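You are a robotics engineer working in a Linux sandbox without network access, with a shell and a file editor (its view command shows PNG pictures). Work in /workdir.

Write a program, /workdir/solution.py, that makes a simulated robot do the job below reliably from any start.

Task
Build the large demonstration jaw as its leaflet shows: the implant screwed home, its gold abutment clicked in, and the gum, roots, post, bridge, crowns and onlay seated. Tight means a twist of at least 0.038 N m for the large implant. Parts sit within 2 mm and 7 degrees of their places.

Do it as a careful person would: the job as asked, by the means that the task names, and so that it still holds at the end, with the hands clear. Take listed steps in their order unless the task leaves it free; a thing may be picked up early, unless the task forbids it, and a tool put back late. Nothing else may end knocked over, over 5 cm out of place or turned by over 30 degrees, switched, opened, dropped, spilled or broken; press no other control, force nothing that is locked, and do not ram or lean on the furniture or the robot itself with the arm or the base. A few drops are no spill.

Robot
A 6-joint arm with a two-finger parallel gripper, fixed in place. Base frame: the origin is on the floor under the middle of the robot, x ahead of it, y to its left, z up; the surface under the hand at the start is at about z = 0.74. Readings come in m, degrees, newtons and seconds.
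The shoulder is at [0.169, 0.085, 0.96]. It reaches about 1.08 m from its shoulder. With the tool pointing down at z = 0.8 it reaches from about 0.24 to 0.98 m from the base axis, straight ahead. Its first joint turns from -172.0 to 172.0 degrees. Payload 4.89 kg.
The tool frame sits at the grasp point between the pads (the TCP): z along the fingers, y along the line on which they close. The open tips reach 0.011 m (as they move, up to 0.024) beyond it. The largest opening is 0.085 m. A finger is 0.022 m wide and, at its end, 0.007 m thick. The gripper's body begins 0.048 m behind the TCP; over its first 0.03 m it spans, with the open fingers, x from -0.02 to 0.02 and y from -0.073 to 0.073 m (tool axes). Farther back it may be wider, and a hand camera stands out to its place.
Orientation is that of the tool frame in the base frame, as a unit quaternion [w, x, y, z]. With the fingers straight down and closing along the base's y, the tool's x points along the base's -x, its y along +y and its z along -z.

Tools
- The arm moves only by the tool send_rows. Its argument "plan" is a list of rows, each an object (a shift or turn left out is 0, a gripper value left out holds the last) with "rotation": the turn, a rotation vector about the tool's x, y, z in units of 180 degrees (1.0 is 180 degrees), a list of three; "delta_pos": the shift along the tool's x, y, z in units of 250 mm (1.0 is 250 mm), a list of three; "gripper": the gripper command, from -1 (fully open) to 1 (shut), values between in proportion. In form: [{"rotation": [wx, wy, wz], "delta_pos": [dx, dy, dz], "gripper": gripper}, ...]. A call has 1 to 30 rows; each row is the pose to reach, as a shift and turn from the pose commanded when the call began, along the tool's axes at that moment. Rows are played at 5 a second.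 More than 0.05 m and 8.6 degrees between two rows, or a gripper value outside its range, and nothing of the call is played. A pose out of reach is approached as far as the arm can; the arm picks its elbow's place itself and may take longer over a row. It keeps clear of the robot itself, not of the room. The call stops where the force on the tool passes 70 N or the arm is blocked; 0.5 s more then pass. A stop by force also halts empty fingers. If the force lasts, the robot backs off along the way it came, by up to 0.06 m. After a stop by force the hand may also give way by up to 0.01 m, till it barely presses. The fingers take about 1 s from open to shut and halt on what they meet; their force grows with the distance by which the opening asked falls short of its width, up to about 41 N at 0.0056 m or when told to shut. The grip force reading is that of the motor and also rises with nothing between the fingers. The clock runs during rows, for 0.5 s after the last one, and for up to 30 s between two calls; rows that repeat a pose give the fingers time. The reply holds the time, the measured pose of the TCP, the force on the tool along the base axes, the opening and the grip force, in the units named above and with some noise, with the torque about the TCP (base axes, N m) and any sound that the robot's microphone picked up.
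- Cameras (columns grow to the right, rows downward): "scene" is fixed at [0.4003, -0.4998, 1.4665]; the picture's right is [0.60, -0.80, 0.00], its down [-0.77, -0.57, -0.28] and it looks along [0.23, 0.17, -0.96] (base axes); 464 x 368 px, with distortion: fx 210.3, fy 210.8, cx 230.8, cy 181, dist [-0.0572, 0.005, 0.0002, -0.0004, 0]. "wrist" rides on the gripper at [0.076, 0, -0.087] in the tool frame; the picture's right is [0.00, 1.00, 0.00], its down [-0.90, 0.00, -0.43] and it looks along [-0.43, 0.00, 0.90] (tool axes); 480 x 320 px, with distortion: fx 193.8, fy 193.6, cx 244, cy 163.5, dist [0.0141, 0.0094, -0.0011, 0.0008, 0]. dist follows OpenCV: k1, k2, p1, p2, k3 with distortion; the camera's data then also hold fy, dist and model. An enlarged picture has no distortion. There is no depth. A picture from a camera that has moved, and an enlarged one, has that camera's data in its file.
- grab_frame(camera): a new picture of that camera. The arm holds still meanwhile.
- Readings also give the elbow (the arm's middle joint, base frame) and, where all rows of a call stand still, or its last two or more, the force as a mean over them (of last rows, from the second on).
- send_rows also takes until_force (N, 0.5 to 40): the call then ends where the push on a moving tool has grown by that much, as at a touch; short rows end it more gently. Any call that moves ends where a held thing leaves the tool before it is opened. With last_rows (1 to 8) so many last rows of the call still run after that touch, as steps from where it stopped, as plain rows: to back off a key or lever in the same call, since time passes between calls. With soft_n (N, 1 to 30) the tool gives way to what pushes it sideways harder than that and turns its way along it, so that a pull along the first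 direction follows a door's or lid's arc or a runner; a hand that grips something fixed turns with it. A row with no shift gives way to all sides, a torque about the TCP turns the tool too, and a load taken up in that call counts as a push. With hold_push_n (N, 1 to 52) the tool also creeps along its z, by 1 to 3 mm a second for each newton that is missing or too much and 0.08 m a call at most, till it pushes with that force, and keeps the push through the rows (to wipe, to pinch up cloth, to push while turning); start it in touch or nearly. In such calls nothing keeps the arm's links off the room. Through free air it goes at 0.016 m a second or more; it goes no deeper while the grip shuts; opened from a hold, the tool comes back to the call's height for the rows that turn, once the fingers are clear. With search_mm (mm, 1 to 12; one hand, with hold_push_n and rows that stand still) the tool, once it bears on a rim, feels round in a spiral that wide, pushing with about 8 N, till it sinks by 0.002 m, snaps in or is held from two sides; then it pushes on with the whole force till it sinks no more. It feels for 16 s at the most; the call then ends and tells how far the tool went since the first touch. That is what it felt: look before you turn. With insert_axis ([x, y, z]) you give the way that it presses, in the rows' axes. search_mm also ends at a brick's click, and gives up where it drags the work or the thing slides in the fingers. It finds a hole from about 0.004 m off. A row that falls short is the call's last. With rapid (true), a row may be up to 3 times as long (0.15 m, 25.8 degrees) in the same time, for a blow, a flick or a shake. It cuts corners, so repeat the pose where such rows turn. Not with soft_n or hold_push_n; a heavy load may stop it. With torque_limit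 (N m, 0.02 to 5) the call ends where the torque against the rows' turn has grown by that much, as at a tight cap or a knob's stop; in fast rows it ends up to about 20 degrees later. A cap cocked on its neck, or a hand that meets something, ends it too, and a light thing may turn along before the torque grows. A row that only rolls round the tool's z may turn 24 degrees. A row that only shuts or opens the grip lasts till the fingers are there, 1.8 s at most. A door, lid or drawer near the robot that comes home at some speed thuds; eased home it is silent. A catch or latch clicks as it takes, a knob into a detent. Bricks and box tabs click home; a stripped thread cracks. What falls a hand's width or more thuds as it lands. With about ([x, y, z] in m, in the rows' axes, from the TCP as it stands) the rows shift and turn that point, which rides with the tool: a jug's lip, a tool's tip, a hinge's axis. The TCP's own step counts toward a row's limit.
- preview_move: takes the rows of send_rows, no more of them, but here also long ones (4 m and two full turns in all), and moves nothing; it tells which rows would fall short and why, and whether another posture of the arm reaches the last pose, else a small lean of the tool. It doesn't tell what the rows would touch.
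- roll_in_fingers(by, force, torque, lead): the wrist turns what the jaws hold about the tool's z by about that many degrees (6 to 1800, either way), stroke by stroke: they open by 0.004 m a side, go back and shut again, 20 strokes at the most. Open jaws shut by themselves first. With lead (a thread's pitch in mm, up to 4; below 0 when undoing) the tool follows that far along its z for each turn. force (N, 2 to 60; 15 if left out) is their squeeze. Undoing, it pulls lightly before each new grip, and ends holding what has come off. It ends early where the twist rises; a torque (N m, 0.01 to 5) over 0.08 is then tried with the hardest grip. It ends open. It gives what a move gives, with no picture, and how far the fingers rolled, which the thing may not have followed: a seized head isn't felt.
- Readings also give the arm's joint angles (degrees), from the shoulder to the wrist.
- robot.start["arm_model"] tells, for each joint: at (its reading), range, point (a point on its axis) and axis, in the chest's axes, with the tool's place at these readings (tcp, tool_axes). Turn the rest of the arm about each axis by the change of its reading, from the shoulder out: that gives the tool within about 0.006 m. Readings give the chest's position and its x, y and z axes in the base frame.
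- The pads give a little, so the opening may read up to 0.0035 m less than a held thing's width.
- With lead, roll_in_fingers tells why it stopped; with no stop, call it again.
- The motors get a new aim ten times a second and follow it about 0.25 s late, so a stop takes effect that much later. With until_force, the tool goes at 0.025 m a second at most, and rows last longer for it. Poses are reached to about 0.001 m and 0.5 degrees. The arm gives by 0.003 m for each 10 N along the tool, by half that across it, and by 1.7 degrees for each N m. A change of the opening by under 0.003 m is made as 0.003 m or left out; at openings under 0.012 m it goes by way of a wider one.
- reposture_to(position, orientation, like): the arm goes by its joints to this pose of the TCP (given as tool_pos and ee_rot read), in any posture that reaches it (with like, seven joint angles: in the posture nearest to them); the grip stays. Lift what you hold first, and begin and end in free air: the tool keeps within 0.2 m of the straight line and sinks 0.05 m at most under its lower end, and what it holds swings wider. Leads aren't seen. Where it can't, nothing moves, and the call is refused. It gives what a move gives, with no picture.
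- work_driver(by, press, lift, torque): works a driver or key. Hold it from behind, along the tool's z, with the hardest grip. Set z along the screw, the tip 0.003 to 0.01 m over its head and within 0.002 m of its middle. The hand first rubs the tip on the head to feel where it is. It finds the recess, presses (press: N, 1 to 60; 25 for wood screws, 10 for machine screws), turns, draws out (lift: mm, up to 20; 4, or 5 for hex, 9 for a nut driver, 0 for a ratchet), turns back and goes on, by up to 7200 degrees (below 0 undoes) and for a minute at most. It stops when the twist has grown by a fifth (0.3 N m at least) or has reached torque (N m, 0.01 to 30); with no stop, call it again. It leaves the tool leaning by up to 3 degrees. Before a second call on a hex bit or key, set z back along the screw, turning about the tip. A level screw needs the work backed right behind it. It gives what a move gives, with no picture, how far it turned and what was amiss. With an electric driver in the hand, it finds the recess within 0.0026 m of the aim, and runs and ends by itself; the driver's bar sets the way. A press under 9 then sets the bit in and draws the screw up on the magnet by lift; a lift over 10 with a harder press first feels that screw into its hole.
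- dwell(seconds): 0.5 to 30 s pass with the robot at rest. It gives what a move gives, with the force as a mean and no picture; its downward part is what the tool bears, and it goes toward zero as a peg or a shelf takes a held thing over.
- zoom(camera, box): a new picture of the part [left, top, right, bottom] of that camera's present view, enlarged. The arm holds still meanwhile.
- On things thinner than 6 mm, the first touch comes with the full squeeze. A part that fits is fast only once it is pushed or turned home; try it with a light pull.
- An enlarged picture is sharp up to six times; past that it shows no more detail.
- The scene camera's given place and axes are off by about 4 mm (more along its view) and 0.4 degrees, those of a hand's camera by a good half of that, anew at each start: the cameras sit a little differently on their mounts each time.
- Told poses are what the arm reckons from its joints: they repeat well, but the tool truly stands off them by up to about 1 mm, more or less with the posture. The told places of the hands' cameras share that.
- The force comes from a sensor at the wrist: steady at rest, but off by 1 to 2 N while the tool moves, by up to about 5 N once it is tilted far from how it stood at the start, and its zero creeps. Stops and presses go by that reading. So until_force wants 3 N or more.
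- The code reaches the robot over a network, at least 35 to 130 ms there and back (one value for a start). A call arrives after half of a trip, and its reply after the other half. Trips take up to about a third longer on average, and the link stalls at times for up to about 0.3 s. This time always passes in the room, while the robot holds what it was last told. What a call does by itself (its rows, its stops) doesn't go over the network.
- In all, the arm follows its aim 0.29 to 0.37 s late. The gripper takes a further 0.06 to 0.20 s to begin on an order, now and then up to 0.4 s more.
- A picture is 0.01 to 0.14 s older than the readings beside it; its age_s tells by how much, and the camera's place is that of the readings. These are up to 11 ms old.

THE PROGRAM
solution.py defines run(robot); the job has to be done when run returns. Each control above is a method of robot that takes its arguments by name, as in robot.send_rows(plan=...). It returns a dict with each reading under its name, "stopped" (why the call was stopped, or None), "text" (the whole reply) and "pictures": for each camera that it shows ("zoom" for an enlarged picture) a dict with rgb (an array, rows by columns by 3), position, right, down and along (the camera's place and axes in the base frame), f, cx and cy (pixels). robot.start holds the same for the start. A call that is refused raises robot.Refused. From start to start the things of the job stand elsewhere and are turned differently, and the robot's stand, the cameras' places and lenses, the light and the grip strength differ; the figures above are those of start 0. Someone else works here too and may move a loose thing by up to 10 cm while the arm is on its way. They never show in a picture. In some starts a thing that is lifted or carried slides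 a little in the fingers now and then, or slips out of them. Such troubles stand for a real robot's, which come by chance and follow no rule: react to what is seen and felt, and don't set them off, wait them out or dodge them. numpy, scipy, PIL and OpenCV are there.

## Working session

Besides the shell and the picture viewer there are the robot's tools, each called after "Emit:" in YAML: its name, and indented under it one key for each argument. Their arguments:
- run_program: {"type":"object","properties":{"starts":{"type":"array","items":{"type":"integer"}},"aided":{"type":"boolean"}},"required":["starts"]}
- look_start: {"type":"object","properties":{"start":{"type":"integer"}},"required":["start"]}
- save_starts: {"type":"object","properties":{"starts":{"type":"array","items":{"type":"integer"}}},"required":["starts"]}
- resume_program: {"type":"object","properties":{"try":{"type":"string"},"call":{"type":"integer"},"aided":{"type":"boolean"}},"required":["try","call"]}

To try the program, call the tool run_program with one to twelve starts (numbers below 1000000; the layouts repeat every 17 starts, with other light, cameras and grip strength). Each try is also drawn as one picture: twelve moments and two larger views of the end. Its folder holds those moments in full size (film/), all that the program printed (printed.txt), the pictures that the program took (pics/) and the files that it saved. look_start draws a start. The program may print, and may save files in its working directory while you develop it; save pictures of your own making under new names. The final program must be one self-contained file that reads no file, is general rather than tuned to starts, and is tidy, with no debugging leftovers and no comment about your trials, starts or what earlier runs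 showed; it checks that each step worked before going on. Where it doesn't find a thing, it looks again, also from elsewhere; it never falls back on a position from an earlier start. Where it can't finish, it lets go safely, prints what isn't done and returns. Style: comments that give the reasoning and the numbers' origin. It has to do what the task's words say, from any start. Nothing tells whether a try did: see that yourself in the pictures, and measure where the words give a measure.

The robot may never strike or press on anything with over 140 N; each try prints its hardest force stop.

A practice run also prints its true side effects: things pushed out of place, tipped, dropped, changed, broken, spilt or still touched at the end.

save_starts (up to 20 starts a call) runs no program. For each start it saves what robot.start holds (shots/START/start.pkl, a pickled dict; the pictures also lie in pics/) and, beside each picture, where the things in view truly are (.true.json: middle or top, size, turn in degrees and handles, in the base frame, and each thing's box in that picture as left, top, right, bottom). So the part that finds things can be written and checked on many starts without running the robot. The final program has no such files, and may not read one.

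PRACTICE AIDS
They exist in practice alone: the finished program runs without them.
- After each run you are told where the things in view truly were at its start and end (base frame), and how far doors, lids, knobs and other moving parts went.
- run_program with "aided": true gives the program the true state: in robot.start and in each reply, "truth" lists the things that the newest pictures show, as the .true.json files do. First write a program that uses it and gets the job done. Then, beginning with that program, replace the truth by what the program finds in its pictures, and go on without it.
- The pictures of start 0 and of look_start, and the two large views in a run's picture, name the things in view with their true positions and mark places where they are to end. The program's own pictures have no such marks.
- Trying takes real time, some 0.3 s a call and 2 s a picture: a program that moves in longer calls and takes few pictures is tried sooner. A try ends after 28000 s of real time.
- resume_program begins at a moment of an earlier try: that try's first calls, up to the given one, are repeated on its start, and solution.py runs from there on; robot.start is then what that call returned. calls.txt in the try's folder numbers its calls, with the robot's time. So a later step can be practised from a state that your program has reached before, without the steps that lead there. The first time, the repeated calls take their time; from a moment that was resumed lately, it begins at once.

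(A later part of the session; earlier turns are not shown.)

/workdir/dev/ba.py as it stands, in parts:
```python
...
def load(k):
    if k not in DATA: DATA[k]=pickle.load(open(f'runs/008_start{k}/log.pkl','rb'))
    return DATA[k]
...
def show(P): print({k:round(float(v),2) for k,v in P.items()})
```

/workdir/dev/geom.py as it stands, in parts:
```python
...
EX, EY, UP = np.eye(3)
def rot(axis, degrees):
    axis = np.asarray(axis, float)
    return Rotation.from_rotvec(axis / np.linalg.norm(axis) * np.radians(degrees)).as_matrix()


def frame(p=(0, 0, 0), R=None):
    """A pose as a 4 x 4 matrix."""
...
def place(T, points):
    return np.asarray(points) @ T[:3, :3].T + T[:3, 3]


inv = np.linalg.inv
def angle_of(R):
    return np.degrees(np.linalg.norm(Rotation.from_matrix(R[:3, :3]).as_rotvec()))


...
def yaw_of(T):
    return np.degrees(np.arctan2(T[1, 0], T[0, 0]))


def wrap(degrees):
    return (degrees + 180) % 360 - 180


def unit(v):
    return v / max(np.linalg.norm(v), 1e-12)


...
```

Emit:
run_program:
  starts: [13]
  aided: true

```text
start 13: the program ran to its end; ended at 50 s after 33 calls; force stops 0; side effects: none; picture: runs/010_start13/film.png
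truly, at the start (base frame, m): demonstration jaw block middle [0.536, -0.466, 0.769], turned -96.0 degrees; gum strip middle [0.653, -0.483, 0.745], turned -92.0 degrees; hollow canine root middle [0.358, -0.399, 0.763], turned 112.0 degrees; premolar root middle [0.357, -0.556, 0.769], turned -8.0 degrees; molar root middle [0.477, -0.281, 0.769], turned -169.0 degrees; drilled molar middle [0.653, -0.319, 0.769], turned 46.0 degrees; core post middle [0.42, -0.358, 0.776], turned -90.0 degrees; molar onlay middle [0.42, -0.639, 0.779], turned -90.0 degrees; large bridge middle [0.476, -0.221, 0.753], turned 11.0 degrees; large pointed crown middle [0.356, -0.644, 0.756], turned 103.0 degrees; large implant crown middle [0.714, -0.42, 0.753], turned 176.0 degrees; large implant middle [0.63, -0.262, 0.747], turned 22.0 degrees; implant abutment middle [0.42, -0.546, 0.779], turned -90.0 degrees
truly, at the end (base frame, m): demonstration jaw block middle [0.536, -0.466, 0.769], turned -96.0 degrees; gum strip middle [0.653, -0.483, 0.745], turned -92.0 degrees; molar root middle [0.477, -0.281, 0.769], turned -169.0 degrees; drilled molar middle [0.653, -0.319, 0.769], turned 46.0 degrees; large bridge middle [0.476, -0.221, 0.753], turned 11.0 degrees; large implant crown middle [0.714, -0.42, 0.753], turned 176.0 degrees; large implant middle [0.63, -0.262, 0.747], turned 22.0 degrees; root rack middle [0.42, -0.475, 0.758], turned -90.0 degrees; demonstration jaw leaflet middle [0.864, -0.378, 0.873], turned -85.0 degrees
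2  56.7  56.  112.8  89.9 -62.2]
settle [-0.1 -0.3 -0.3] [ 0.   -0.23  0.  ] [-62.2  56.7  56.  112.8  89.9 -62.2]
settle [-0.1 -0.3 -0.3] [ 0.   -0.23  0.  ] [-62.2  56.7  56.  112.8  89.9 -62.2]
down [-0.1 -0.3 -0.2] [ 0.   -0.23  0.  ] [-62.2  56.9  56.1 113.1  89.9 -62.2]
down [ 0.3 -0.1 -0.6] [ 0.   -0.23  0.  ] [-62.2  57.1  56.2 113.4  89.9 -62.2]
down [ 0.  -0.3 -0.6] [ 0.   -0.23  0.  ] [-62.2  57.3  56.3 113.7  89.9 -62.2]
down [-0.2 -0.2 -0.4] [ 0.   -0.23  0.  ] [-62.2  57.5  56.4 114.   89.9 -62.2]
side [-0.7 -0.2 -0.4] [ 0.   -0.23  0.  ] [-62.2  57.5  56.4 114.   89.9 -62.2]
side [-0.2  0.1 -0.5] [ 0.   -0.23  0.  ] [-62.2  57.5  56.4 114.   89.9 -62.1]
side [-0.2 -0.3 -0.5] [ 0.   -0.23  0.  ] [-62.2  57.5  56.4 114.   89.9 -62.1]
side [-0.2 -0.3 -0.6] [ 0.   -0.23  0.  ] [-62.2  57.5  56.4 114.   89.9 -62.2]
side [-0.2 -0.3 -0.6] [ 0.   -0.23  0.  ] [-62.2  57.5  56.4 114.   89.9 -62.2]
side [-0.4 -0.3 -0.6] [ 0.   -0.23  0.  ] [-62.2  57.5  56.4 114.   89.9 -62.2]
up [-0.3  0.2 -0.4] [ 0.   -0.23  0.  ] [-62.2  53.8  53.9 107.9  89.9 -62.2]
fast [-0.2  0.   0.1] [ 0.   -0.23  0.  ] [-62.2  56.7  56.1 112.8  89.9 -62.2]
up [-0.5  0.3  0.2] [ 0.   -0.23  0.  ] [-62.2  53.7  54.  107.8  89.9 -62.2]
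slow [-0.2 -0.1 -0.4] [ 0.   -0.23  0.  ] [-62.2  56.7  56.1 112.9  89.9 -62.2]
up [-0.6  0.2 -0.7] [ 0.   -0.23  0.  ] [-62.2  53.8  54.  107.9  89.9 -62.2]
uf [-0.2 -0.2 -0.2] [ 0.   -0.23  0.  ] [-62.2  56.7  56.1 112.9  89.9 -62.2]
up [-0.3  0.1 -0.3] [ 0.   -0.23  0.  ] [-62.2  53.8  54.  107.9  89.9 -62.2]
fast [-0.3 -0.4 -0.4] [ 0.   -0.23  0.  ] [-62.2  56.7  56.1 112.8  89.9 -62.2]
up [-0.5  0.3 -0.2] [ 0.   -0.23  0.  ] [-62.2  53.8  54.  107.8  89.9 -62.2]
slow [-0.5 -0.3  0. ] [ 0.   -0.23  0.  ] [-62.2  56.7  56.1 112.8  89.9 -62.2]
up [-0.5  0.1 -0.4] [ 0.   -0.23  0.  ] [-62.2  53.8  54.  107.9  89.9 -62.2]
uf [-0.5 -0.3 -0.2] [ 0.   -0.23  0.  ] [-62.2  56.7  56.1 112.8  89.9 -62.2]
yaw [-0.5 -0.3 -0.2] [ 0.   -0.23 -0.2 ] [-62.2  56.7  56.1 112.9  89.9 -62.2]
yaw [-0.5 -0.3 -0.2] [ 0.   -0.23  0.06] [-62.2  56.7  56.1 112.9  89.9 -62.7]
yaw [-0.5 -0.3 -0.2] [ 0.   -0.23  0.03] [-62.2  56.7  56.1 112.9  89.9 -63.2]
yaw [-0.5 -0.3 -0.1] [ 0.   -0.23  0.  ] [-62.2  56.7  56.1 112.9  89.9 -62.2]
holds [-0.5 -0.3 -0.1] [ 0.   -0.23  0.  ] [-62.2  56.7  56.1 112.9  89.9 -62.2]
holds [-0.5 -0.2 -0.1] [ 0.   -0.23  0.  ] [-62.2  56.5  56.  112.6  89.9 -62.2]
holds [-0.4 -0.3  0.1] [ 0.   -0.23  0.  ] [-62.2  56.3  55.9 112.3  89.9 -62.2]
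```

```bash
cd /workdir
python3 - <<'E'
exec(open('dev/ba.py').read())
O=pickle.load(open('dev/parts.pkl','rb'))
for n,P in O.items():
    print(n)
    if len(P)<30: show(P); continue
    for pre in 'tuvw':
        for i in range(7):
            if f'{pre}a{i}' in P: print('   ',pre,tuple(round(float(P.get(f'{pre}{k}{i}',0)),2) for k in TN))
    show({k:v for k,v in P.items() if k[0] not in 'tuvw' or 'pit' in k})
E
cat > dev/arm.py <<'E'


class Trouble(Exception):
    """A step did not work; the message says which."""


DOWN = np.diag([-1.0, 1.0, -1.0])  # fingers straight down, closing along the base's y
OPEN = 0.085


def tip_reach(opening):
    """How far the fingertips stand beyond the TCP: they swing on 57 mm links, from 11 mm when open to 24."""
    return np.sqrt(0.05715 ** 2 - (opening / 2 - 0.00587) ** 2) - 0.03285


class Arm:
    """Motion and kinematics. Rows count from the commanded pose, which isn't told, so it is tracked as aim."""

    def __init__(self, robot):
        self.robot = robot
        start, model = robot.start, robot.start["arm_model"]
        self.joints = [i for i, axis in enumerate(model["axis"]) if any(axis)]
        chest = frame(start["chest position"], np.array(start["chest axes"]).T)
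        self.rest, self.limits = np.array(model["at"])[self.joints], np.array(model["range"])[self.joints]
        self.pivots = place(chest, np.array(model["point"])[self.joints])
        self.axes = np.array([unit(chest[:3, :3] @ model["axis"][i]) for i in self.joints])
        self.tool = chest @ frame(model["tcp"], Rotation.from_matrix(np.array(model["tool_axes"]).T).as_matrix())
        self.read(start)
        self.aim = self.pose

    def read(self, reply):
        w, x, y, z = reply["ee_rot"]
        self.pose = frame(reply["tool_pos"], Rotation.from_quat([x, y, z, w]).as_matrix())
        self.angles = np.array(reply["joint angles"])[self.joints]
        self.force = np.array(reply.get("mean force", reply["ft_force"]))
        self.opening, self.reply = reply["grip_width"], reply
        return reply

    def forward(self, angles):
        """The tool's pose, and a point on each joint's axis and that axis."""
        turns = Rotation.from_rotvec(self.axes * np.radians(angles - self.rest)[:, None]).as_matrix()
        T, pivots, axes = np.eye(4), [], []
        for turn, pivot, axis in zip(turns, self.pivots, self.axes):
            pivots.append(place(T, pivot))
            axes.append(T[:3, :3] @ axis)
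            T = T @ frame(pivot - turn @ pivot, turn)
        return T @ self.tool, np.array(pivots), np.array(axes)

    def solve(self, T, near=None):
        """Joint angles for a tool pose in the elbow-up posture, or None. The elbow stays 12 degrees from
        straight, the wrist 20 from its singularity and the last joint 6 from its stops."""
        if near is None:
            bearing = np.degrees(np.arctan2(T[1, 3] - self.pivots[0, 1], T[0, 3] - self.pivots[0, 0]))
            near = [bearing - 12, 35, 85, 120, 90, wrap(bearing - 12 - yaw_of(T[:3, :3] @ DOWN))]
        q = np.array(near, float)
        for _ in range(30):
            now, pivots, axes = self.forward(q)
            error = np.r_[T[:3, 3] - now[:3, 3], 0.3 * Rotation.from_matrix(T[:3, :3] @ now[:3, :3].T).as_rotvec()]
            if np.linalg.norm(error) < 3e-4:
                q[5] = wrap(q[5])
                inside = np.all((q > self.limits[:, 0] + 6) & (q < self.limits[:, 1] - 6))
                return q if inside and 20 < q[4] < 160 else None
            J = np.vstack([np.cross(axes, now[:3, 3] - pivots).T, 0.3 * axes.T])
            step = np.degrees(np.linalg.solve(J.T @ J + 1e-4 * np.eye(6), J.T @ error))
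            q += step * min(1, 25 / np.abs(step).max())
            q[2] = max(q[2], 12)
        return None

    def play(self, poses, opening=None, **options):
        """Send these tool poses as rows, 30 to a call. Returns why it stopped, or None."""
        for first in range(0, len(poses), 30):
            batch, plan = poses[first:first + 30], []
            for pose in batch:
                step = inv(self.aim) @ pose
                plan.append({"delta_pos": (step[:3, 3] / 0.25).tolist(),
                             "rotation": (Rotation.from_matrix(step[:3, :3]).as_rotvec() / np.pi).tolist()})
                if opening is not None:
                    plan[-1]["gripper"] = float(np.clip(1 - 2 * opening / OPEN, -1, 1))
            before = self.force
            reply = self.read(self.robot.send_rows(plan=plan, **options))
            miss = self.pose[:3, 3] - batch[-1][:3, 3]
            if reply["stopped"] or "hold_push_n" in options or np.linalg.norm(miss) > 0.006:
                self.aim = self.pose
                return reply["stopped"] or (None if "hold_push_n" in options else "fell short")
            # The arm lands anywhere within about 0.6 mm and 0.35 degrees of its aim, so a reading
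            # corrects the aim only in part, and not at all while a load bends the arm.
            self.aim = batch[-1]
            if max(np.linalg.norm(self.force), np.linalg.norm(before)) < 4:
                self.aim = between(self.aim, self.pose, 0.25)
        return None

    def line(self, T, step=0.04, rest=0, opening=None, **options):
        """Straight to T in rows of at most this step, then as many rows at rest."""
        count = max(np.linalg.norm(T[:3, 3] - self.aim[:3, 3]) / step, angle_of(inv(self.aim) @ T) / 8, 1)
        count = int(np.ceil(count))
        return self.play([between(self.aim, T, k / count) for k in range(1, count + 1)] + [T] * rest, opening, **options)

    def travel(self, T, level, opening=None):
        """Through free air to T, crossing with the TCP at this level or higher. The tool turns as it would
        on a move by joints, which keeps the last joint within its stops."""
        goal = self.solve(T)
        if goal is None:
            raise Trouble("a pose is out of reach")
        start, end = self.aim[:3, 3], T[:3, 3]
        over = [np.r_[p[:2], max(p[2], level)] for p in (start, end)]
        count = int(np.ceil(max(np.linalg.norm(over[1] - over[0]) / 0.04, np.abs(goal - self.angles).max() / 7, 1)))
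        turns = [self.forward(self.angles + (goal - self.angles) * k / count)[0][:3, :3] for k in range(1, count)]
        corners = [self.aim, frame(over[0], self.aim[:3, :3])]
        corners += [frame(over[0] + (over[1] - over[0]) * (k + 1) / count, R) for k, R in enumerate(turns)]
        corners += [frame(over[1], T[:3, :3]), T]
        poses = []
        for a, b in zip(corners, corners[1:]):
            count = int(np.ceil(max(np.linalg.norm(b[:3, 3] - a[:3, 3]) / 0.045, angle_of(inv(a) @ b) / 8.3) - 1e-3))
            poses += [between(a, b, k / count) for k in range(1, count + 1)]
        stopped = self.play(poses + [T], opening)
        if stopped:
            raise Trouble(f"the arm was stopped on its way ({stopped})")

    def set_opening(self, opening):
        self.play([self.aim] * 3, opening)
E
cat >> dev/geom.py <<'E'


def between(A, B, share):
    turn = Rotation.from_matrix(A[:3, :3].T @ B[:3, :3]).as_rotvec()
    return frame(A[:3, 3] + share * (B[:3, 3] - A[:3, 3]), A[:3, :3] @ Rotation.from_rotvec(share * turn).as_matrix())


def shifted(T, by):
    return frame(T[:3, 3] + by, T[:3, :3])
E
cat dev/geom.py dev/arm.py - > solution.py <<'E'
import pickle
def run(robot):
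    a=Arm(robot); T={t['name']:t for t in robot.start['truth']}
    b=T['demonstration jaw block']; B=frame([*b['centre'][:2],.74],rot(UP,b['yaw']))
    log={'scene':robot.zoom(camera='scene',box=[0,0,464,368])['pictures']['zoom'],'views':[]}
    R=B[:3,:3]@rot(UP,90)@DOWN
    for i,y in enumerate((-.22,-.08,.06)):
        for x in (-.2,0,.2)[::1-2*(i%2)]:
            for shrink in (1,.85,.7,.5):
                P=frame(place(B,[x*shrink,y,.30])-R@[.076,0,-.087],R)
                if a.solve(P) is not None: break
            a.travel(P,.95)
            for box in ([20,20,250,173],[238,20,468,173]):
                r=robot.zoom(camera='wrist',box=box); T.update({t['name']:t for t in r['truth']})
                log['views'].append((r['pictures']['zoom'],a.pose))
    log['truth']=T
    pickle.dump(log,open('log.pkl','wb'))
E
```

```text
gum strip
{'a': 98.62, 'b': 22.61, 'r': 9.8, 'h0': 8.4, 'h': 9.36, 'c': 1.0, 'pin1': -88.91, 'pin2': 90.96, 'pr': 2.92, 'x1': -70.11, 'a1': 8.55, 'b1': 11.1, 'r1': 8.51, 'x2': -45.79, 'a2': 8.44, 'x3': -22.16, 'a3': 9.52, 'b3': 12.14, 'r3': 9.83, 'x5': 35.42, 'a5': 13.31, 'b5': 14.28, 'r5': 10.0, 'x6': 69.05}
root rack
{'a': 187.98, 'b': 26.0, 'r': 4.14, 'h': 35.41, 'x0': 0.0, 'pitch': 47.03, 'a1': 9.08, 'b1': 11.62, 'r1': 8.92, 'a2': 5.96, 'a3': 10.02, 'b3': 12.64, 'r3': 9.8, 'a5': 14.0, 'b5': 14.78, 'r5': 10.59}
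hollow canine root
{'z0': 0.0, 'a0': 2.73, 'b0': 5.27, 'r0': 1.6, 'z1': 9.78, 'a1': 4.69, 'b1': 7.22, 'r1': 4.47, 'z2': 31.03, 'a2': 7.33, 'b2': 9.87, 'r2': 6.97, 'z3': 46.04, 'a3': 7.35, 'b3': 9.85, 'r3': 7.23, 'hr': 3.38}
premolar root
{'z0': 0.0, 'a0': 3.74, 'b0': 5.88, 'r0': 2.24, 'z1': 8.83, 'a1': 5.78, 'b1': 8.02, 'r1': 5.54, 'z2': 30.54, 'a2': 8.54, 'b2': 10.86, 'r2': 7.5, 'z3': 46.14, 'a3': 8.51, 'b3': 10.84, 'r3': 8.44, 'sz0': 46.0, 'sa0': 5.51, 'sb0': 7.47, 'sz1': 57.31, 'sa1': 4.46, 'sb1': 6.13, 'sz2': 59.16, 'sa2': 3.21, 'sb2': 4.47}
molar root
{'z0': 0.0, 'a0': 7.65, 'b0': 8.36, 'r0': 3.6, 'z1': 10.57, 'a1': 10.21, 'b1': 11.08, 'r1': 8.67, 'z2': 30.39, 'a2': 12.35, 'b2': 13.17, 'r2': 9.58, 'z3': 45.87, 'a3': 12.21, 'b3': 13.01, 'r3': 8.83, 'sz0': 46.0, 'sa0': 8.2, 'sb0': 9.82, 'sz1': 57.02, 'sa1': 6.67, 'sb1': 8.19, 'sz2': 59.34, 'sa2': 4.76, 'sb2': 6.92}
drilled molar
    t (46.0, 12.33, 13.66, 2.97, 0.16, -0.29, 0.06, 0.0, 0.0, 0.0)
    t (51.35, 14.59, 15.21, 2.94, 0.34, -0.08, 0.06, 0.0, 0.0, 0.0)
    t (59.14, 15.39, 16.37, 2.93, -0.1, -0.28, 0.07, 0.0, 0.0, 0.0)
{'z0': 0.0, 'a0': 7.61, 'b0': 8.3, 'r0': 3.43, 'z1': 12.61, 'a1': 10.15, 'b1': 10.56, 'r1': 6.88, 'z2': 30.55, 'a2': 12.29, 'b2': 12.93, 'r2': 8.88, 'z3': 46.59, 'a3': 12.16, 'b3': 13.34, 'r3': 9.43, 'ha': 8.41, 'hb': 6.42, 'hr': 3.07, 'hx': -0.06}
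core post
{'sz0': 12.71, 'sa0': 4.69, 'sb0': 6.72, 'sz1': 23.72, 'sa1': 4.01, 'sb1': 5.7, 'sz2': 26.4, 'sa2': 2.86, 'sb2': 4.03}
implant abutment
{'sz0': 8.72, 'sa0': 5.72, 'sb0': 5.71, 'sz1': 19.23, 'sa1': 4.87, 'sb1': 4.89, 'sz2': 22.12, 'sa2': 3.43, 'sb2': 3.43, 'fr': 7.55}
molar onlay
    t (7.0, 15.14, 16.27, 3.07, 0.06, 0.09, 0.08, 0.0, 0.0, 0.0)
    t (10.66, 15.03, 16.13, 2.79, -0.17, -0.03, 0.06, 0.0, -0.27, -0.89)
    t (13.89, 13.07, 15.39, 2.91, 0.62, -0.51, 0.13, 0.61, -0.67, -1.36)
    t (18.26, 9.77, 12.66, 3.24, -0.5, 0.16, 0.05, 0.91, 1.24, -1.57)
{'tpit': -3.0}
large bridge
    u (0.0, 8.13, 10.85, 2.56, -31.76, -0.14, 0.01, 0.0, 0.0, 0.0)
    u (5.34, 9.97, 12.58, 2.91, -31.21, -0.13, 0.02, 0.54, -0.19, 0.55)
    u (14.03, 9.84, 13.48, 2.94, -32.19, -0.11, -0.0, 0.5, 0.7, 0.25)
    u (20.34, 9.52, 12.38, 2.59, -31.25, -0.16, -0.03, 0.31, 0.22, 0.2)
    u (23.98, 6.89, 10.21, 2.55, -31.94, -0.92, -0.03, 0.26, -0.64, -0.07)
    v (1.0, 12.7, 12.22, 3.07, -4.28, 0.15, 0.04, -0.2, -0.19, -0.33)
    v (4.86, 15.78, 14.2, 3.1, -3.9, 0.15, -0.06, -0.47, 0.14, -0.26)
    v (11.41, 17.36, 15.63, 2.89, -4.08, 0.47, -0.07, 0.61, 0.03, -0.76)
    v (18.99, 15.67, 14.85, 2.91, -3.92, 0.39, -0.09, 0.15, 0.38, -0.16)
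    v (22.89, 12.11, 11.88, 3.34, -4.51, 0.05, -0.03, 0.42, 0.17, -0.36)
    w (0.0, 13.19, 13.07, 2.7, 26.48, 0.14, 0.08, 0.0, 0.0, 0.0)
    w (4.33, 14.99, 15.14, 3.14, 26.6, 0.29, 0.07, 0.41, 0.2, -0.3)
    w (12.95, 16.13, 16.46, 3.07, 26.5, 0.18, 0.07, -0.08, 0.88, 0.29)
    w (18.87, 14.87, 15.73, 2.67, 26.77, -0.02, 0.11, 0.09, -0.2, -0.97)
    w (22.15, 12.57, 12.22, 3.63, 26.71, -0.35, 0.13, 0.25, -1.1, -0.4)
{'upit': -3.0, 'vpit': -3.0, 'wpit': -3.0}
large pointed crown
    t (0.0, 7.18, 11.11, 2.25, -0.12, 1.56, -0.09, 0.0, 0.0, 0.0)
    t (5.0, 8.38, 12.47, 2.3, 0.06, 0.97, -0.06, -0.45, 0.44, 0.48)
    t (11.98, 11.05, 10.89, 1.87, 0.07, -0.15, 0.1, -0.08, 0.03, -0.06)
    t (21.6, 10.43, 6.07, 2.3, -0.2, -1.08, 0.26, -1.16, -0.41, -0.48)
    t (25.68, 8.44, 4.53, 1.61, -0.01, -0.85, 0.12, -1.22, 0.31, -1.07)
    t (29.45, 3.24, 1.92, 1.99, 0.2, -0.45, -0.02, -0.76, -0.27, -0.13)
{'tpit': 1.22}
large implant crown
    t (0.0, 8.37, 10.6, 2.57, 0.01, 0.17, -0.11, 0.0, 0.0, 0.0)
    t (5.45, 10.4, 12.83, 2.26, -0.03, -0.02, -0.09, -0.42, 0.57, -0.27)
    t (10.92, 10.78, 13.59, 2.37, 0.02, 0.16, -0.09, 0.42, -0.2, -0.41)
    t (17.05, 10.3, 13.05, 2.29, 0.05, 0.19, -0.1, -0.25, -1.14, -0.61)
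    t (20.68, 9.38, 11.72, 2.29, 0.07, -0.1, -0.0, -0.14, -2.23, -0.2)
    t (22.89, 8.77, 9.07, 2.13, -0.12, -0.38, 0.01, 0.13, -3.7, 0.41)
{'tpit': -1.85}
```

```bash
cd /workdir; ls -la . dev runs
```

```text
.:
total 3820
drwxr-xr-x  7 agent agent    4096 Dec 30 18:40 .
drwxr-xr-x 22 root  root     4096 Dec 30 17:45 ..
drwxr-xr-x  2 agent agent    4096 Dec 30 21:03 dev
-rw-r--r--  1 agent agent  672519 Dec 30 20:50 m1.png
-rw-r--r--  1 agent agent 1616859 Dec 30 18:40 m2.png
-rw-r--r--  1 agent agent 1575843 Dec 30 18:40 m3.png
drwxr-xr-x  2 agent agent    4096 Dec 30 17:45 pics
drwxr-xr-x 13 agent agent    4096 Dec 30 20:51 runs
drwxr-xr-x 19 agent agent    4096 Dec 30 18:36 shots
-rw-r--r--  1 agent agent   11910 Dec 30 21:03 solution.py
drwxr-xr-x  3 agent agent    4096 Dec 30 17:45 start0

dev:
total 92
drwxr-xr-x 2 agent agent  4096 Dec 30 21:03 .
drwxr-xr-x 7 agent agent  4096 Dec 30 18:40 ..
-rw-r--r-- 1 agent agent  6553 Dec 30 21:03 arm.py
-rw-r--r-- 1 agent agent  4226 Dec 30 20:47 ba.py
-rw-r--r-- 1 agent agent  4325 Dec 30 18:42 base.py
-rw-r--r-- 1 agent agent  1305 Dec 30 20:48 block.pkl
-rw-r--r-- 1 agent agent   856 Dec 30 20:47 fit_block.py
-rw-r--r-- 1 agent agent  1341 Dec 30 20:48 fit_parts.py
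-rw-r--r-- 1 agent agent  4494 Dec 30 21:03 geom.py
-rw-r--r-- 1 agent agent   623 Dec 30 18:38 mont.py
-rw-r--r-- 1 agent agent 12399 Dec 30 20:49 parts.pkl
-rw-r--r-- 1 agent agent  7071 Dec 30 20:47 see.py
-rw-r--r-- 1 agent agent  6108 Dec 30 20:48 shapes0.py

runs:
total 52
drwxr-xr-x 13 agent agent 4096 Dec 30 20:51 .
drwxr-xr-x  7 agent agent 4096 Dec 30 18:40 ..
drwxr-xr-x  3 agent agent 4096 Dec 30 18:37 002_start1
drwxr-xr-x  4 agent agent 4096 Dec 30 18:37 003_start0
drwxr-xr-x  4 agent agent 4096 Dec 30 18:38 004_start0
drwxr-xr-x  4 agent agent 4096 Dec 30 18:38 005_start0
drwxr-xr-x  4 agent agent 4096 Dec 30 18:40 006_start0
drwxr-xr-x  4 agent agent 4096 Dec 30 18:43 007_start1
drwxr-xr-x  4 agent agent 4096 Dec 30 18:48 008_start13
drwxr-xr-x  4 agent agent 4096 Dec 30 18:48 008_start14
drwxr-xr-x  4 agent agent 4096 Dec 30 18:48 008_start5
drwxr-xr-x  4 agent agent 4096 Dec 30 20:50 009_start13
drwxr-xr-x  4 agent agent 4096 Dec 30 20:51 010_start13
```

```bash
cd /workdir; cat solution.py
```

```text
import numpy as np
import cv2
from scipy.spatial.transform import Rotation

MM = 0.001
EX, EY, UP = np.eye(3)


def rot(axis, degrees):
    axis = np.asarray(axis, float)
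    return Rotation.from_rotvec(axis / np.linalg.norm(axis) * np.radians(degrees)).as_matrix()


def frame(p=(0, 0, 0), R=None):
    """A pose as a 4 x 4 matrix."""
    T = np.eye(4)
    T[:3, 3] = p
    if R is not None:
        T[:3, :3] = R
    return T


def place(T, points):
    return np.asarray(points) @ T[:3, :3].T + T[:3, 3]


inv = np.linalg.inv


def angle_of(R):
    return np.degrees(np.linalg.norm(Rotation.from_matrix(R[:3, :3]).as_rotvec()))


def angle_between(a, b):
    return np.degrees(np.arctan2(np.linalg.norm(np.cross(a, b)), a @ b))


def yaw_of(T):
    return np.degrees(np.arctan2(T[1, 0], T[0, 0]))


def wrap(degrees):
    return (degrees + 180) % 360 - 180


def unit(v):
    return v / max(np.linalg.norm(v), 1e-12)


def ring(z, a, b, r=None, x=0.0):
    """A level ring of 28 points (mm): half sizes a and b, corner radius r; an ellipse without r."""
    if r is None:
        t = (np.arange(28) + 0.5) * np.pi / 14
        return np.c_[x + a * np.cos(t), b * np.sin(t), np.full(28, z)]
    quarter = np.repeat(np.arange(4), 7)
    t = (quarter + np.tile(np.linspace(0, 1, 7), 4)) * np.pi / 2
    sx, sy = np.array([1, -1, -1, 1])[quarter], np.array([1, 1, -1, -1])[quarter]
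    return np.c_[x + sx * (a - r) + r * np.cos(t), sy * (b - r) + r * np.sin(t), np.full(28, z)]


def tooth_ring(z, a, b, power, x=0.0, y=0.0, taper=0.0, slope=0.0, saddle=0.0, cusps=0.0):
    """A ring of a crown (mm): a superellipse that narrows along y and whose height waves."""
    t = np.arange(28) * np.pi / 14
    c, s = np.cos(t), np.sin(t)
    r = (np.abs(c) ** power + np.abs(s) ** power) ** (-1 / power)
    return np.c_[x + a * r * c * (1 + taper * r * s), y + b * r * s,
                 z + slope * s + saddle * np.cos(2 * t) + cusps * np.cos(4 * t)]


class Shape:
    """A mesh of lofted solids, with the rims of holes drawn on their upper faces."""

    def __init__(self, solids, rims=(), smooth=()):
        points, faces, creases, n = [], [], set(), 28
        k, k1 = np.arange(n), (np.arange(n) + 1) % n
        for number, rings in enumerate(solids):
            rings = np.array(rings)
            base = sum(len(p) for p in points)
            ends = base + rings.size // 3
            points += [rings.reshape(-1, 3), rings[[0, -1]].mean(1)]
            for level in range(len(rings) - 1):
                lo, hi = base + level * n, base + level * n + n
                faces += [np.c_[lo + k, lo + k1, hi + k1], np.c_[lo + k, hi + k1, hi + k]]
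            faces += [np.c_[base + k1, base + k, np.full(n, ends)],
                      np.c_[ends - n + k, ends - n + k1, np.full(n, ends + 1)]]
            if number not in smooth:
                creases |= {tuple(sorted((base + level * n + i, base + level * n + j)))
                            for level in range(len(rings)) for i, j in zip(k, k1)}
        self.faces = np.vstack(faces)
        self.solid_points = sum(len(p) for p in points)
        self.points = np.vstack(points + list(rims)) * MM
        corner = self.points[self.faces]
        normals = np.cross(corner[:, 1] - corner[:, 0], corner[:, 2] - corner[:, 0])
        self.areas = np.linalg.norm(normals, axis=1) / 2
        self.normals = np.vstack([normals / (2 * self.areas[:, None] + 1e-18), UP])
        sides = {}
        for f, face in enumerate(self.faces):
            for i in range(3):
                sides.setdefault(tuple(sorted((face[i], face[i - 1]))), []).append(f)
        # An edge is a crease where its two faces meet at over 35 degrees.
        rows = [(*e, *f, e in creases and self.normals[f[0]] @ self.normals[f[1]] < 0.82) for e, f in sides.items()]
        for number in range(len(rims)):
            base = self.solid_points + number * n
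            rows += [(base + i, base + j, -1, -1, True) for i, j in zip(k, k1)]
        rows = np.array(rows, int)
        self.edges, self.sides, self.sharp = rows[:, :2], rows[:, 2:4], rows[:, 4] > 0
        self.low, self.high = self.points.min(0), self.points.max(0)
        self.middle = (self.low + self.high) / 2


def between(A, B, share):
    turn = Rotation.from_matrix(A[:3, :3].T @ B[:3, :3]).as_rotvec()
    return frame(A[:3, 3] + share * (B[:3, 3] - A[:3, 3]), A[:3, :3] @ Rotation.from_rotvec(share * turn).as_matrix())


def shifted(T, by):
    return frame(T[:3, 3] + by, T[:3, :3])


class Trouble(Exception):
    """A step did not work; the message says which."""


DOWN = np.diag([-1.0, 1.0, -1.0])  # fingers straight down, closing along the base's y
OPEN = 0.085


def tip_reach(opening):
    """How far the fingertips stand beyond the TCP: they swing on 57 mm links, from 11 mm when open to 24."""
    return np.sqrt(0.05715 ** 2 - (opening / 2 - 0.00587) ** 2) - 0.03285


class Arm:
    """Motion and kinematics. Rows count from the commanded pose, which isn't told, so it is tracked as aim."""

    def __init__(self, robot):
        self.robot = robot
        start, model = robot.start, robot.start["arm_model"]
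        self.joints = [i for i, axis in enumerate(model["axis"]) if any(axis)]
        chest = frame(start["chest position"], np.array(start["chest axes"]).T)
        self.rest, self.limits = np.array(model["at"])[self.joints], np.array(model["range"])[self.joints]
        self.pivots = place(chest, np.array(model["point"])[self.joints])
        self.axes = np.array([unit(chest[:3, :3] @ model["axis"][i]) for i in self.joints])
        self.tool = chest @ frame(model["tcp"], Rotation.from_matrix(np.array(model["tool_axes"]).T).as_matrix())
        self.read(start)
        self.aim = self.pose

    def read(self, reply):
        w, x, y, z = reply["ee_rot"]
        self.pose = frame(reply["tool_pos"], Rotation.from_quat([x, y, z, w]).as_matrix())
        self.angles = np.array(reply["joint angles"])[self.joints]
        self.force = np.array(reply.get("mean force", reply["ft_force"]))
        self.opening, self.reply = reply["grip_width"], reply
        return reply

    def forward(self, angles):
        """The tool's pose, and a point on each joint's axis and that axis."""
        turns = Rotation.from_rotvec(self.axes * np.radians(angles - self.rest)[:, None]).as_matrix()
        T, pivots, axes = np.eye(4), [], []
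        for turn, pivot, axis in zip(turns, self.pivots, self.axes):
            pivots.append(place(T, pivot))
            axes.append(T[:3, :3] @ axis)
            T = T @ frame(pivot - turn @ pivot, turn)
        return T @ self.tool, np.array(pivots), np.array(axes)

    def solve(self, T, near=None):
        """Joint angles for a tool pose in the elbow-up posture, or None. The elbow stays 12 degrees from
        straight, the wrist 20 from its singularity and the last joint 6 from its stops."""
        if near is None:
            bearing = np.degrees(np.arctan2(T[1, 3] - self.pivots[0, 1], T[0, 3] - self.pivots[0, 0]))
            near = [bearing - 12, 35, 85, 120, 90, wrap(bearing - 12 - yaw_of(T[:3, :3] @ DOWN))]
        q = np.array(near, float)
        for _ in range(30):
            now, pivots, axes = self.forward(q)
            error = np.r_[T[:3, 3] - now[:3, 3], 0.3 * Rotation.from_matrix(T[:3, :3] @ now[:3, :3].T).as_rotvec()]
            if np.linalg.norm(error) < 3e-4:
                q[5] = wrap(q[5])
                inside = np.all((q > self.limits[:, 0] + 6) & (q < self.limits[:, 1] - 6))
                return q if inside and 20 < q[4] < 160 else None
            J = np.vstack([np.cross(axes, now[:3, 3] - pivots).T, 0.3 * axes.T])
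            step = np.degrees(np.linalg.solve(J.T @ J + 1e-4 * np.eye(6), J.T @ error))
            q += step * min(1, 25 / np.abs(step).max())
            q[2] = max(q[2], 12)
        return None

    def play(self, poses, opening=None, **options):
        """Send these tool poses as rows, 30 to a call. Returns why it stopped, or None."""
        for first in range(0, len(poses), 30):
            batch, plan = poses[first:first + 30], []
            for pose in batch:
                step = inv(self.aim) @ pose
                plan.append({"delta_pos": (step[:3, 3] / 0.25).tolist(),
                             "rotation": (Rotation.from_matrix(step[:3, :3]).as_rotvec() / np.pi).tolist()})
                if opening is not None:
                    plan[-1]["gripper"] = float(np.clip(1 - 2 * opening / OPEN, -1, 1))
            before = self.force
            reply = self.read(self.robot.send_rows(plan=plan, **options))
            miss = self.pose[:3, 3] - batch[-1][:3, 3]
            if reply["stopped"] or "hold_push_n" in options or np.linalg.norm(miss) > 0.006:
                self.aim = self.pose
                return reply["stopped"] or (None if "hold_push_n" in options else "fell short")
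            # The arm lands anywhere within about 0.6 mm and 0.35 degrees of its aim, so a reading
            # corrects the aim only in part, and not at all while a load bends the arm.
            self.aim = batch[-1]
            if max(np.linalg.norm(self.force), np.linalg.norm(before)) < 4:
                self.aim = between(self.aim, self.pose, 0.25)
        return None

    def line(self, T, step=0.04, rest=0, opening=None, **options):
        """Straight to T in rows of at most this step, then as many rows at rest."""
        count = max(np.linalg.norm(T[:3, 3] - self.aim[:3, 3]) / step, angle_of(inv(self.aim) @ T) / 8, 1)
        count = int(np.ceil(count))
        return self.play([between(self.aim, T, k / count) for k in range(1, count + 1)] + [T] * rest, opening, **options)

    def travel(self, T, level, opening=None):
        """Through free air to T, crossing with the TCP at this level or higher. The tool turns as it would
        on a move by joints, which keeps the last joint within its stops."""
        goal = self.solve(T)
        if goal is None:
            raise Trouble("a pose is out of reach")
        start, end = self.aim[:3, 3], T[:3, 3]
        over = [np.r_[p[:2], max(p[2], level)] for p in (start, end)]
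        count = int(np.ceil(max(np.linalg.norm(over[1] - over[0]) / 0.04, np.abs(goal - self.angles).max() / 7, 1)))
        turns = [self.forward(self.angles + (goal - self.angles) * k / count)[0][:3, :3] for k in range(1, count)]
        corners = [self.aim, frame(over[0], self.aim[:3, :3])]
        corners += [frame(over[0] + (over[1] - over[0]) * (k + 1) / count, R) for k, R in enumerate(turns)]
        corners += [frame(over[1], T[:3, :3]), T]
        poses = []
        for a, b in zip(corners, corners[1:]):
            count = int(np.ceil(max(np.linalg.norm(b[:3, 3] - a[:3, 3]) / 0.045, angle_of(inv(a) @ b) / 8.3) - 1e-3))
            poses += [between(a, b, k / count) for k in range(1, count + 1)]
        stopped = self.play(poses + [T], opening)
        if stopped:
            raise Trouble(f"the arm was stopped on its way ({stopped})")

    def set_opening(self, opening):
        self.play([self.aim] * 3, opening)
import pickle
def run(robot):
    a=Arm(robot); T={t['name']:t for t in robot.start['truth']}
    b=T['demonstration jaw block']; B=frame([*b['centre'][:2],.74],rot(UP,b['yaw']))
    log={'scene':robot.zoom(camera='scene',box=[0,0,464,368])['pictures']['zoom'],'views':[]}
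    R=B[:3,:3]@rot(UP,90)@DOWN
    for i,y in enumerate((-.22,-.08,.06)):
        for x in (-.2,0,.2)[::1-2*(i%2)]:
            for shrink in (1,.85,.7,.5):
                P=frame(place(B,[x*shrink,y,.30])-R@[.076,0,-.087],R)
                if a.solve(P) is not None: break
            a.travel(P,.95)
            for box in ([20,20,250,173],[238,20,468,173]):
                r=robot.zoom(camera='wrist',box=box); T.update({t['name']:t for t in r['truth']})
                log['views'].append((r['pictures']['zoom'],a.pose))
    log['truth']=T
    pickle.dump(log,open('log.pkl','wb'))
```

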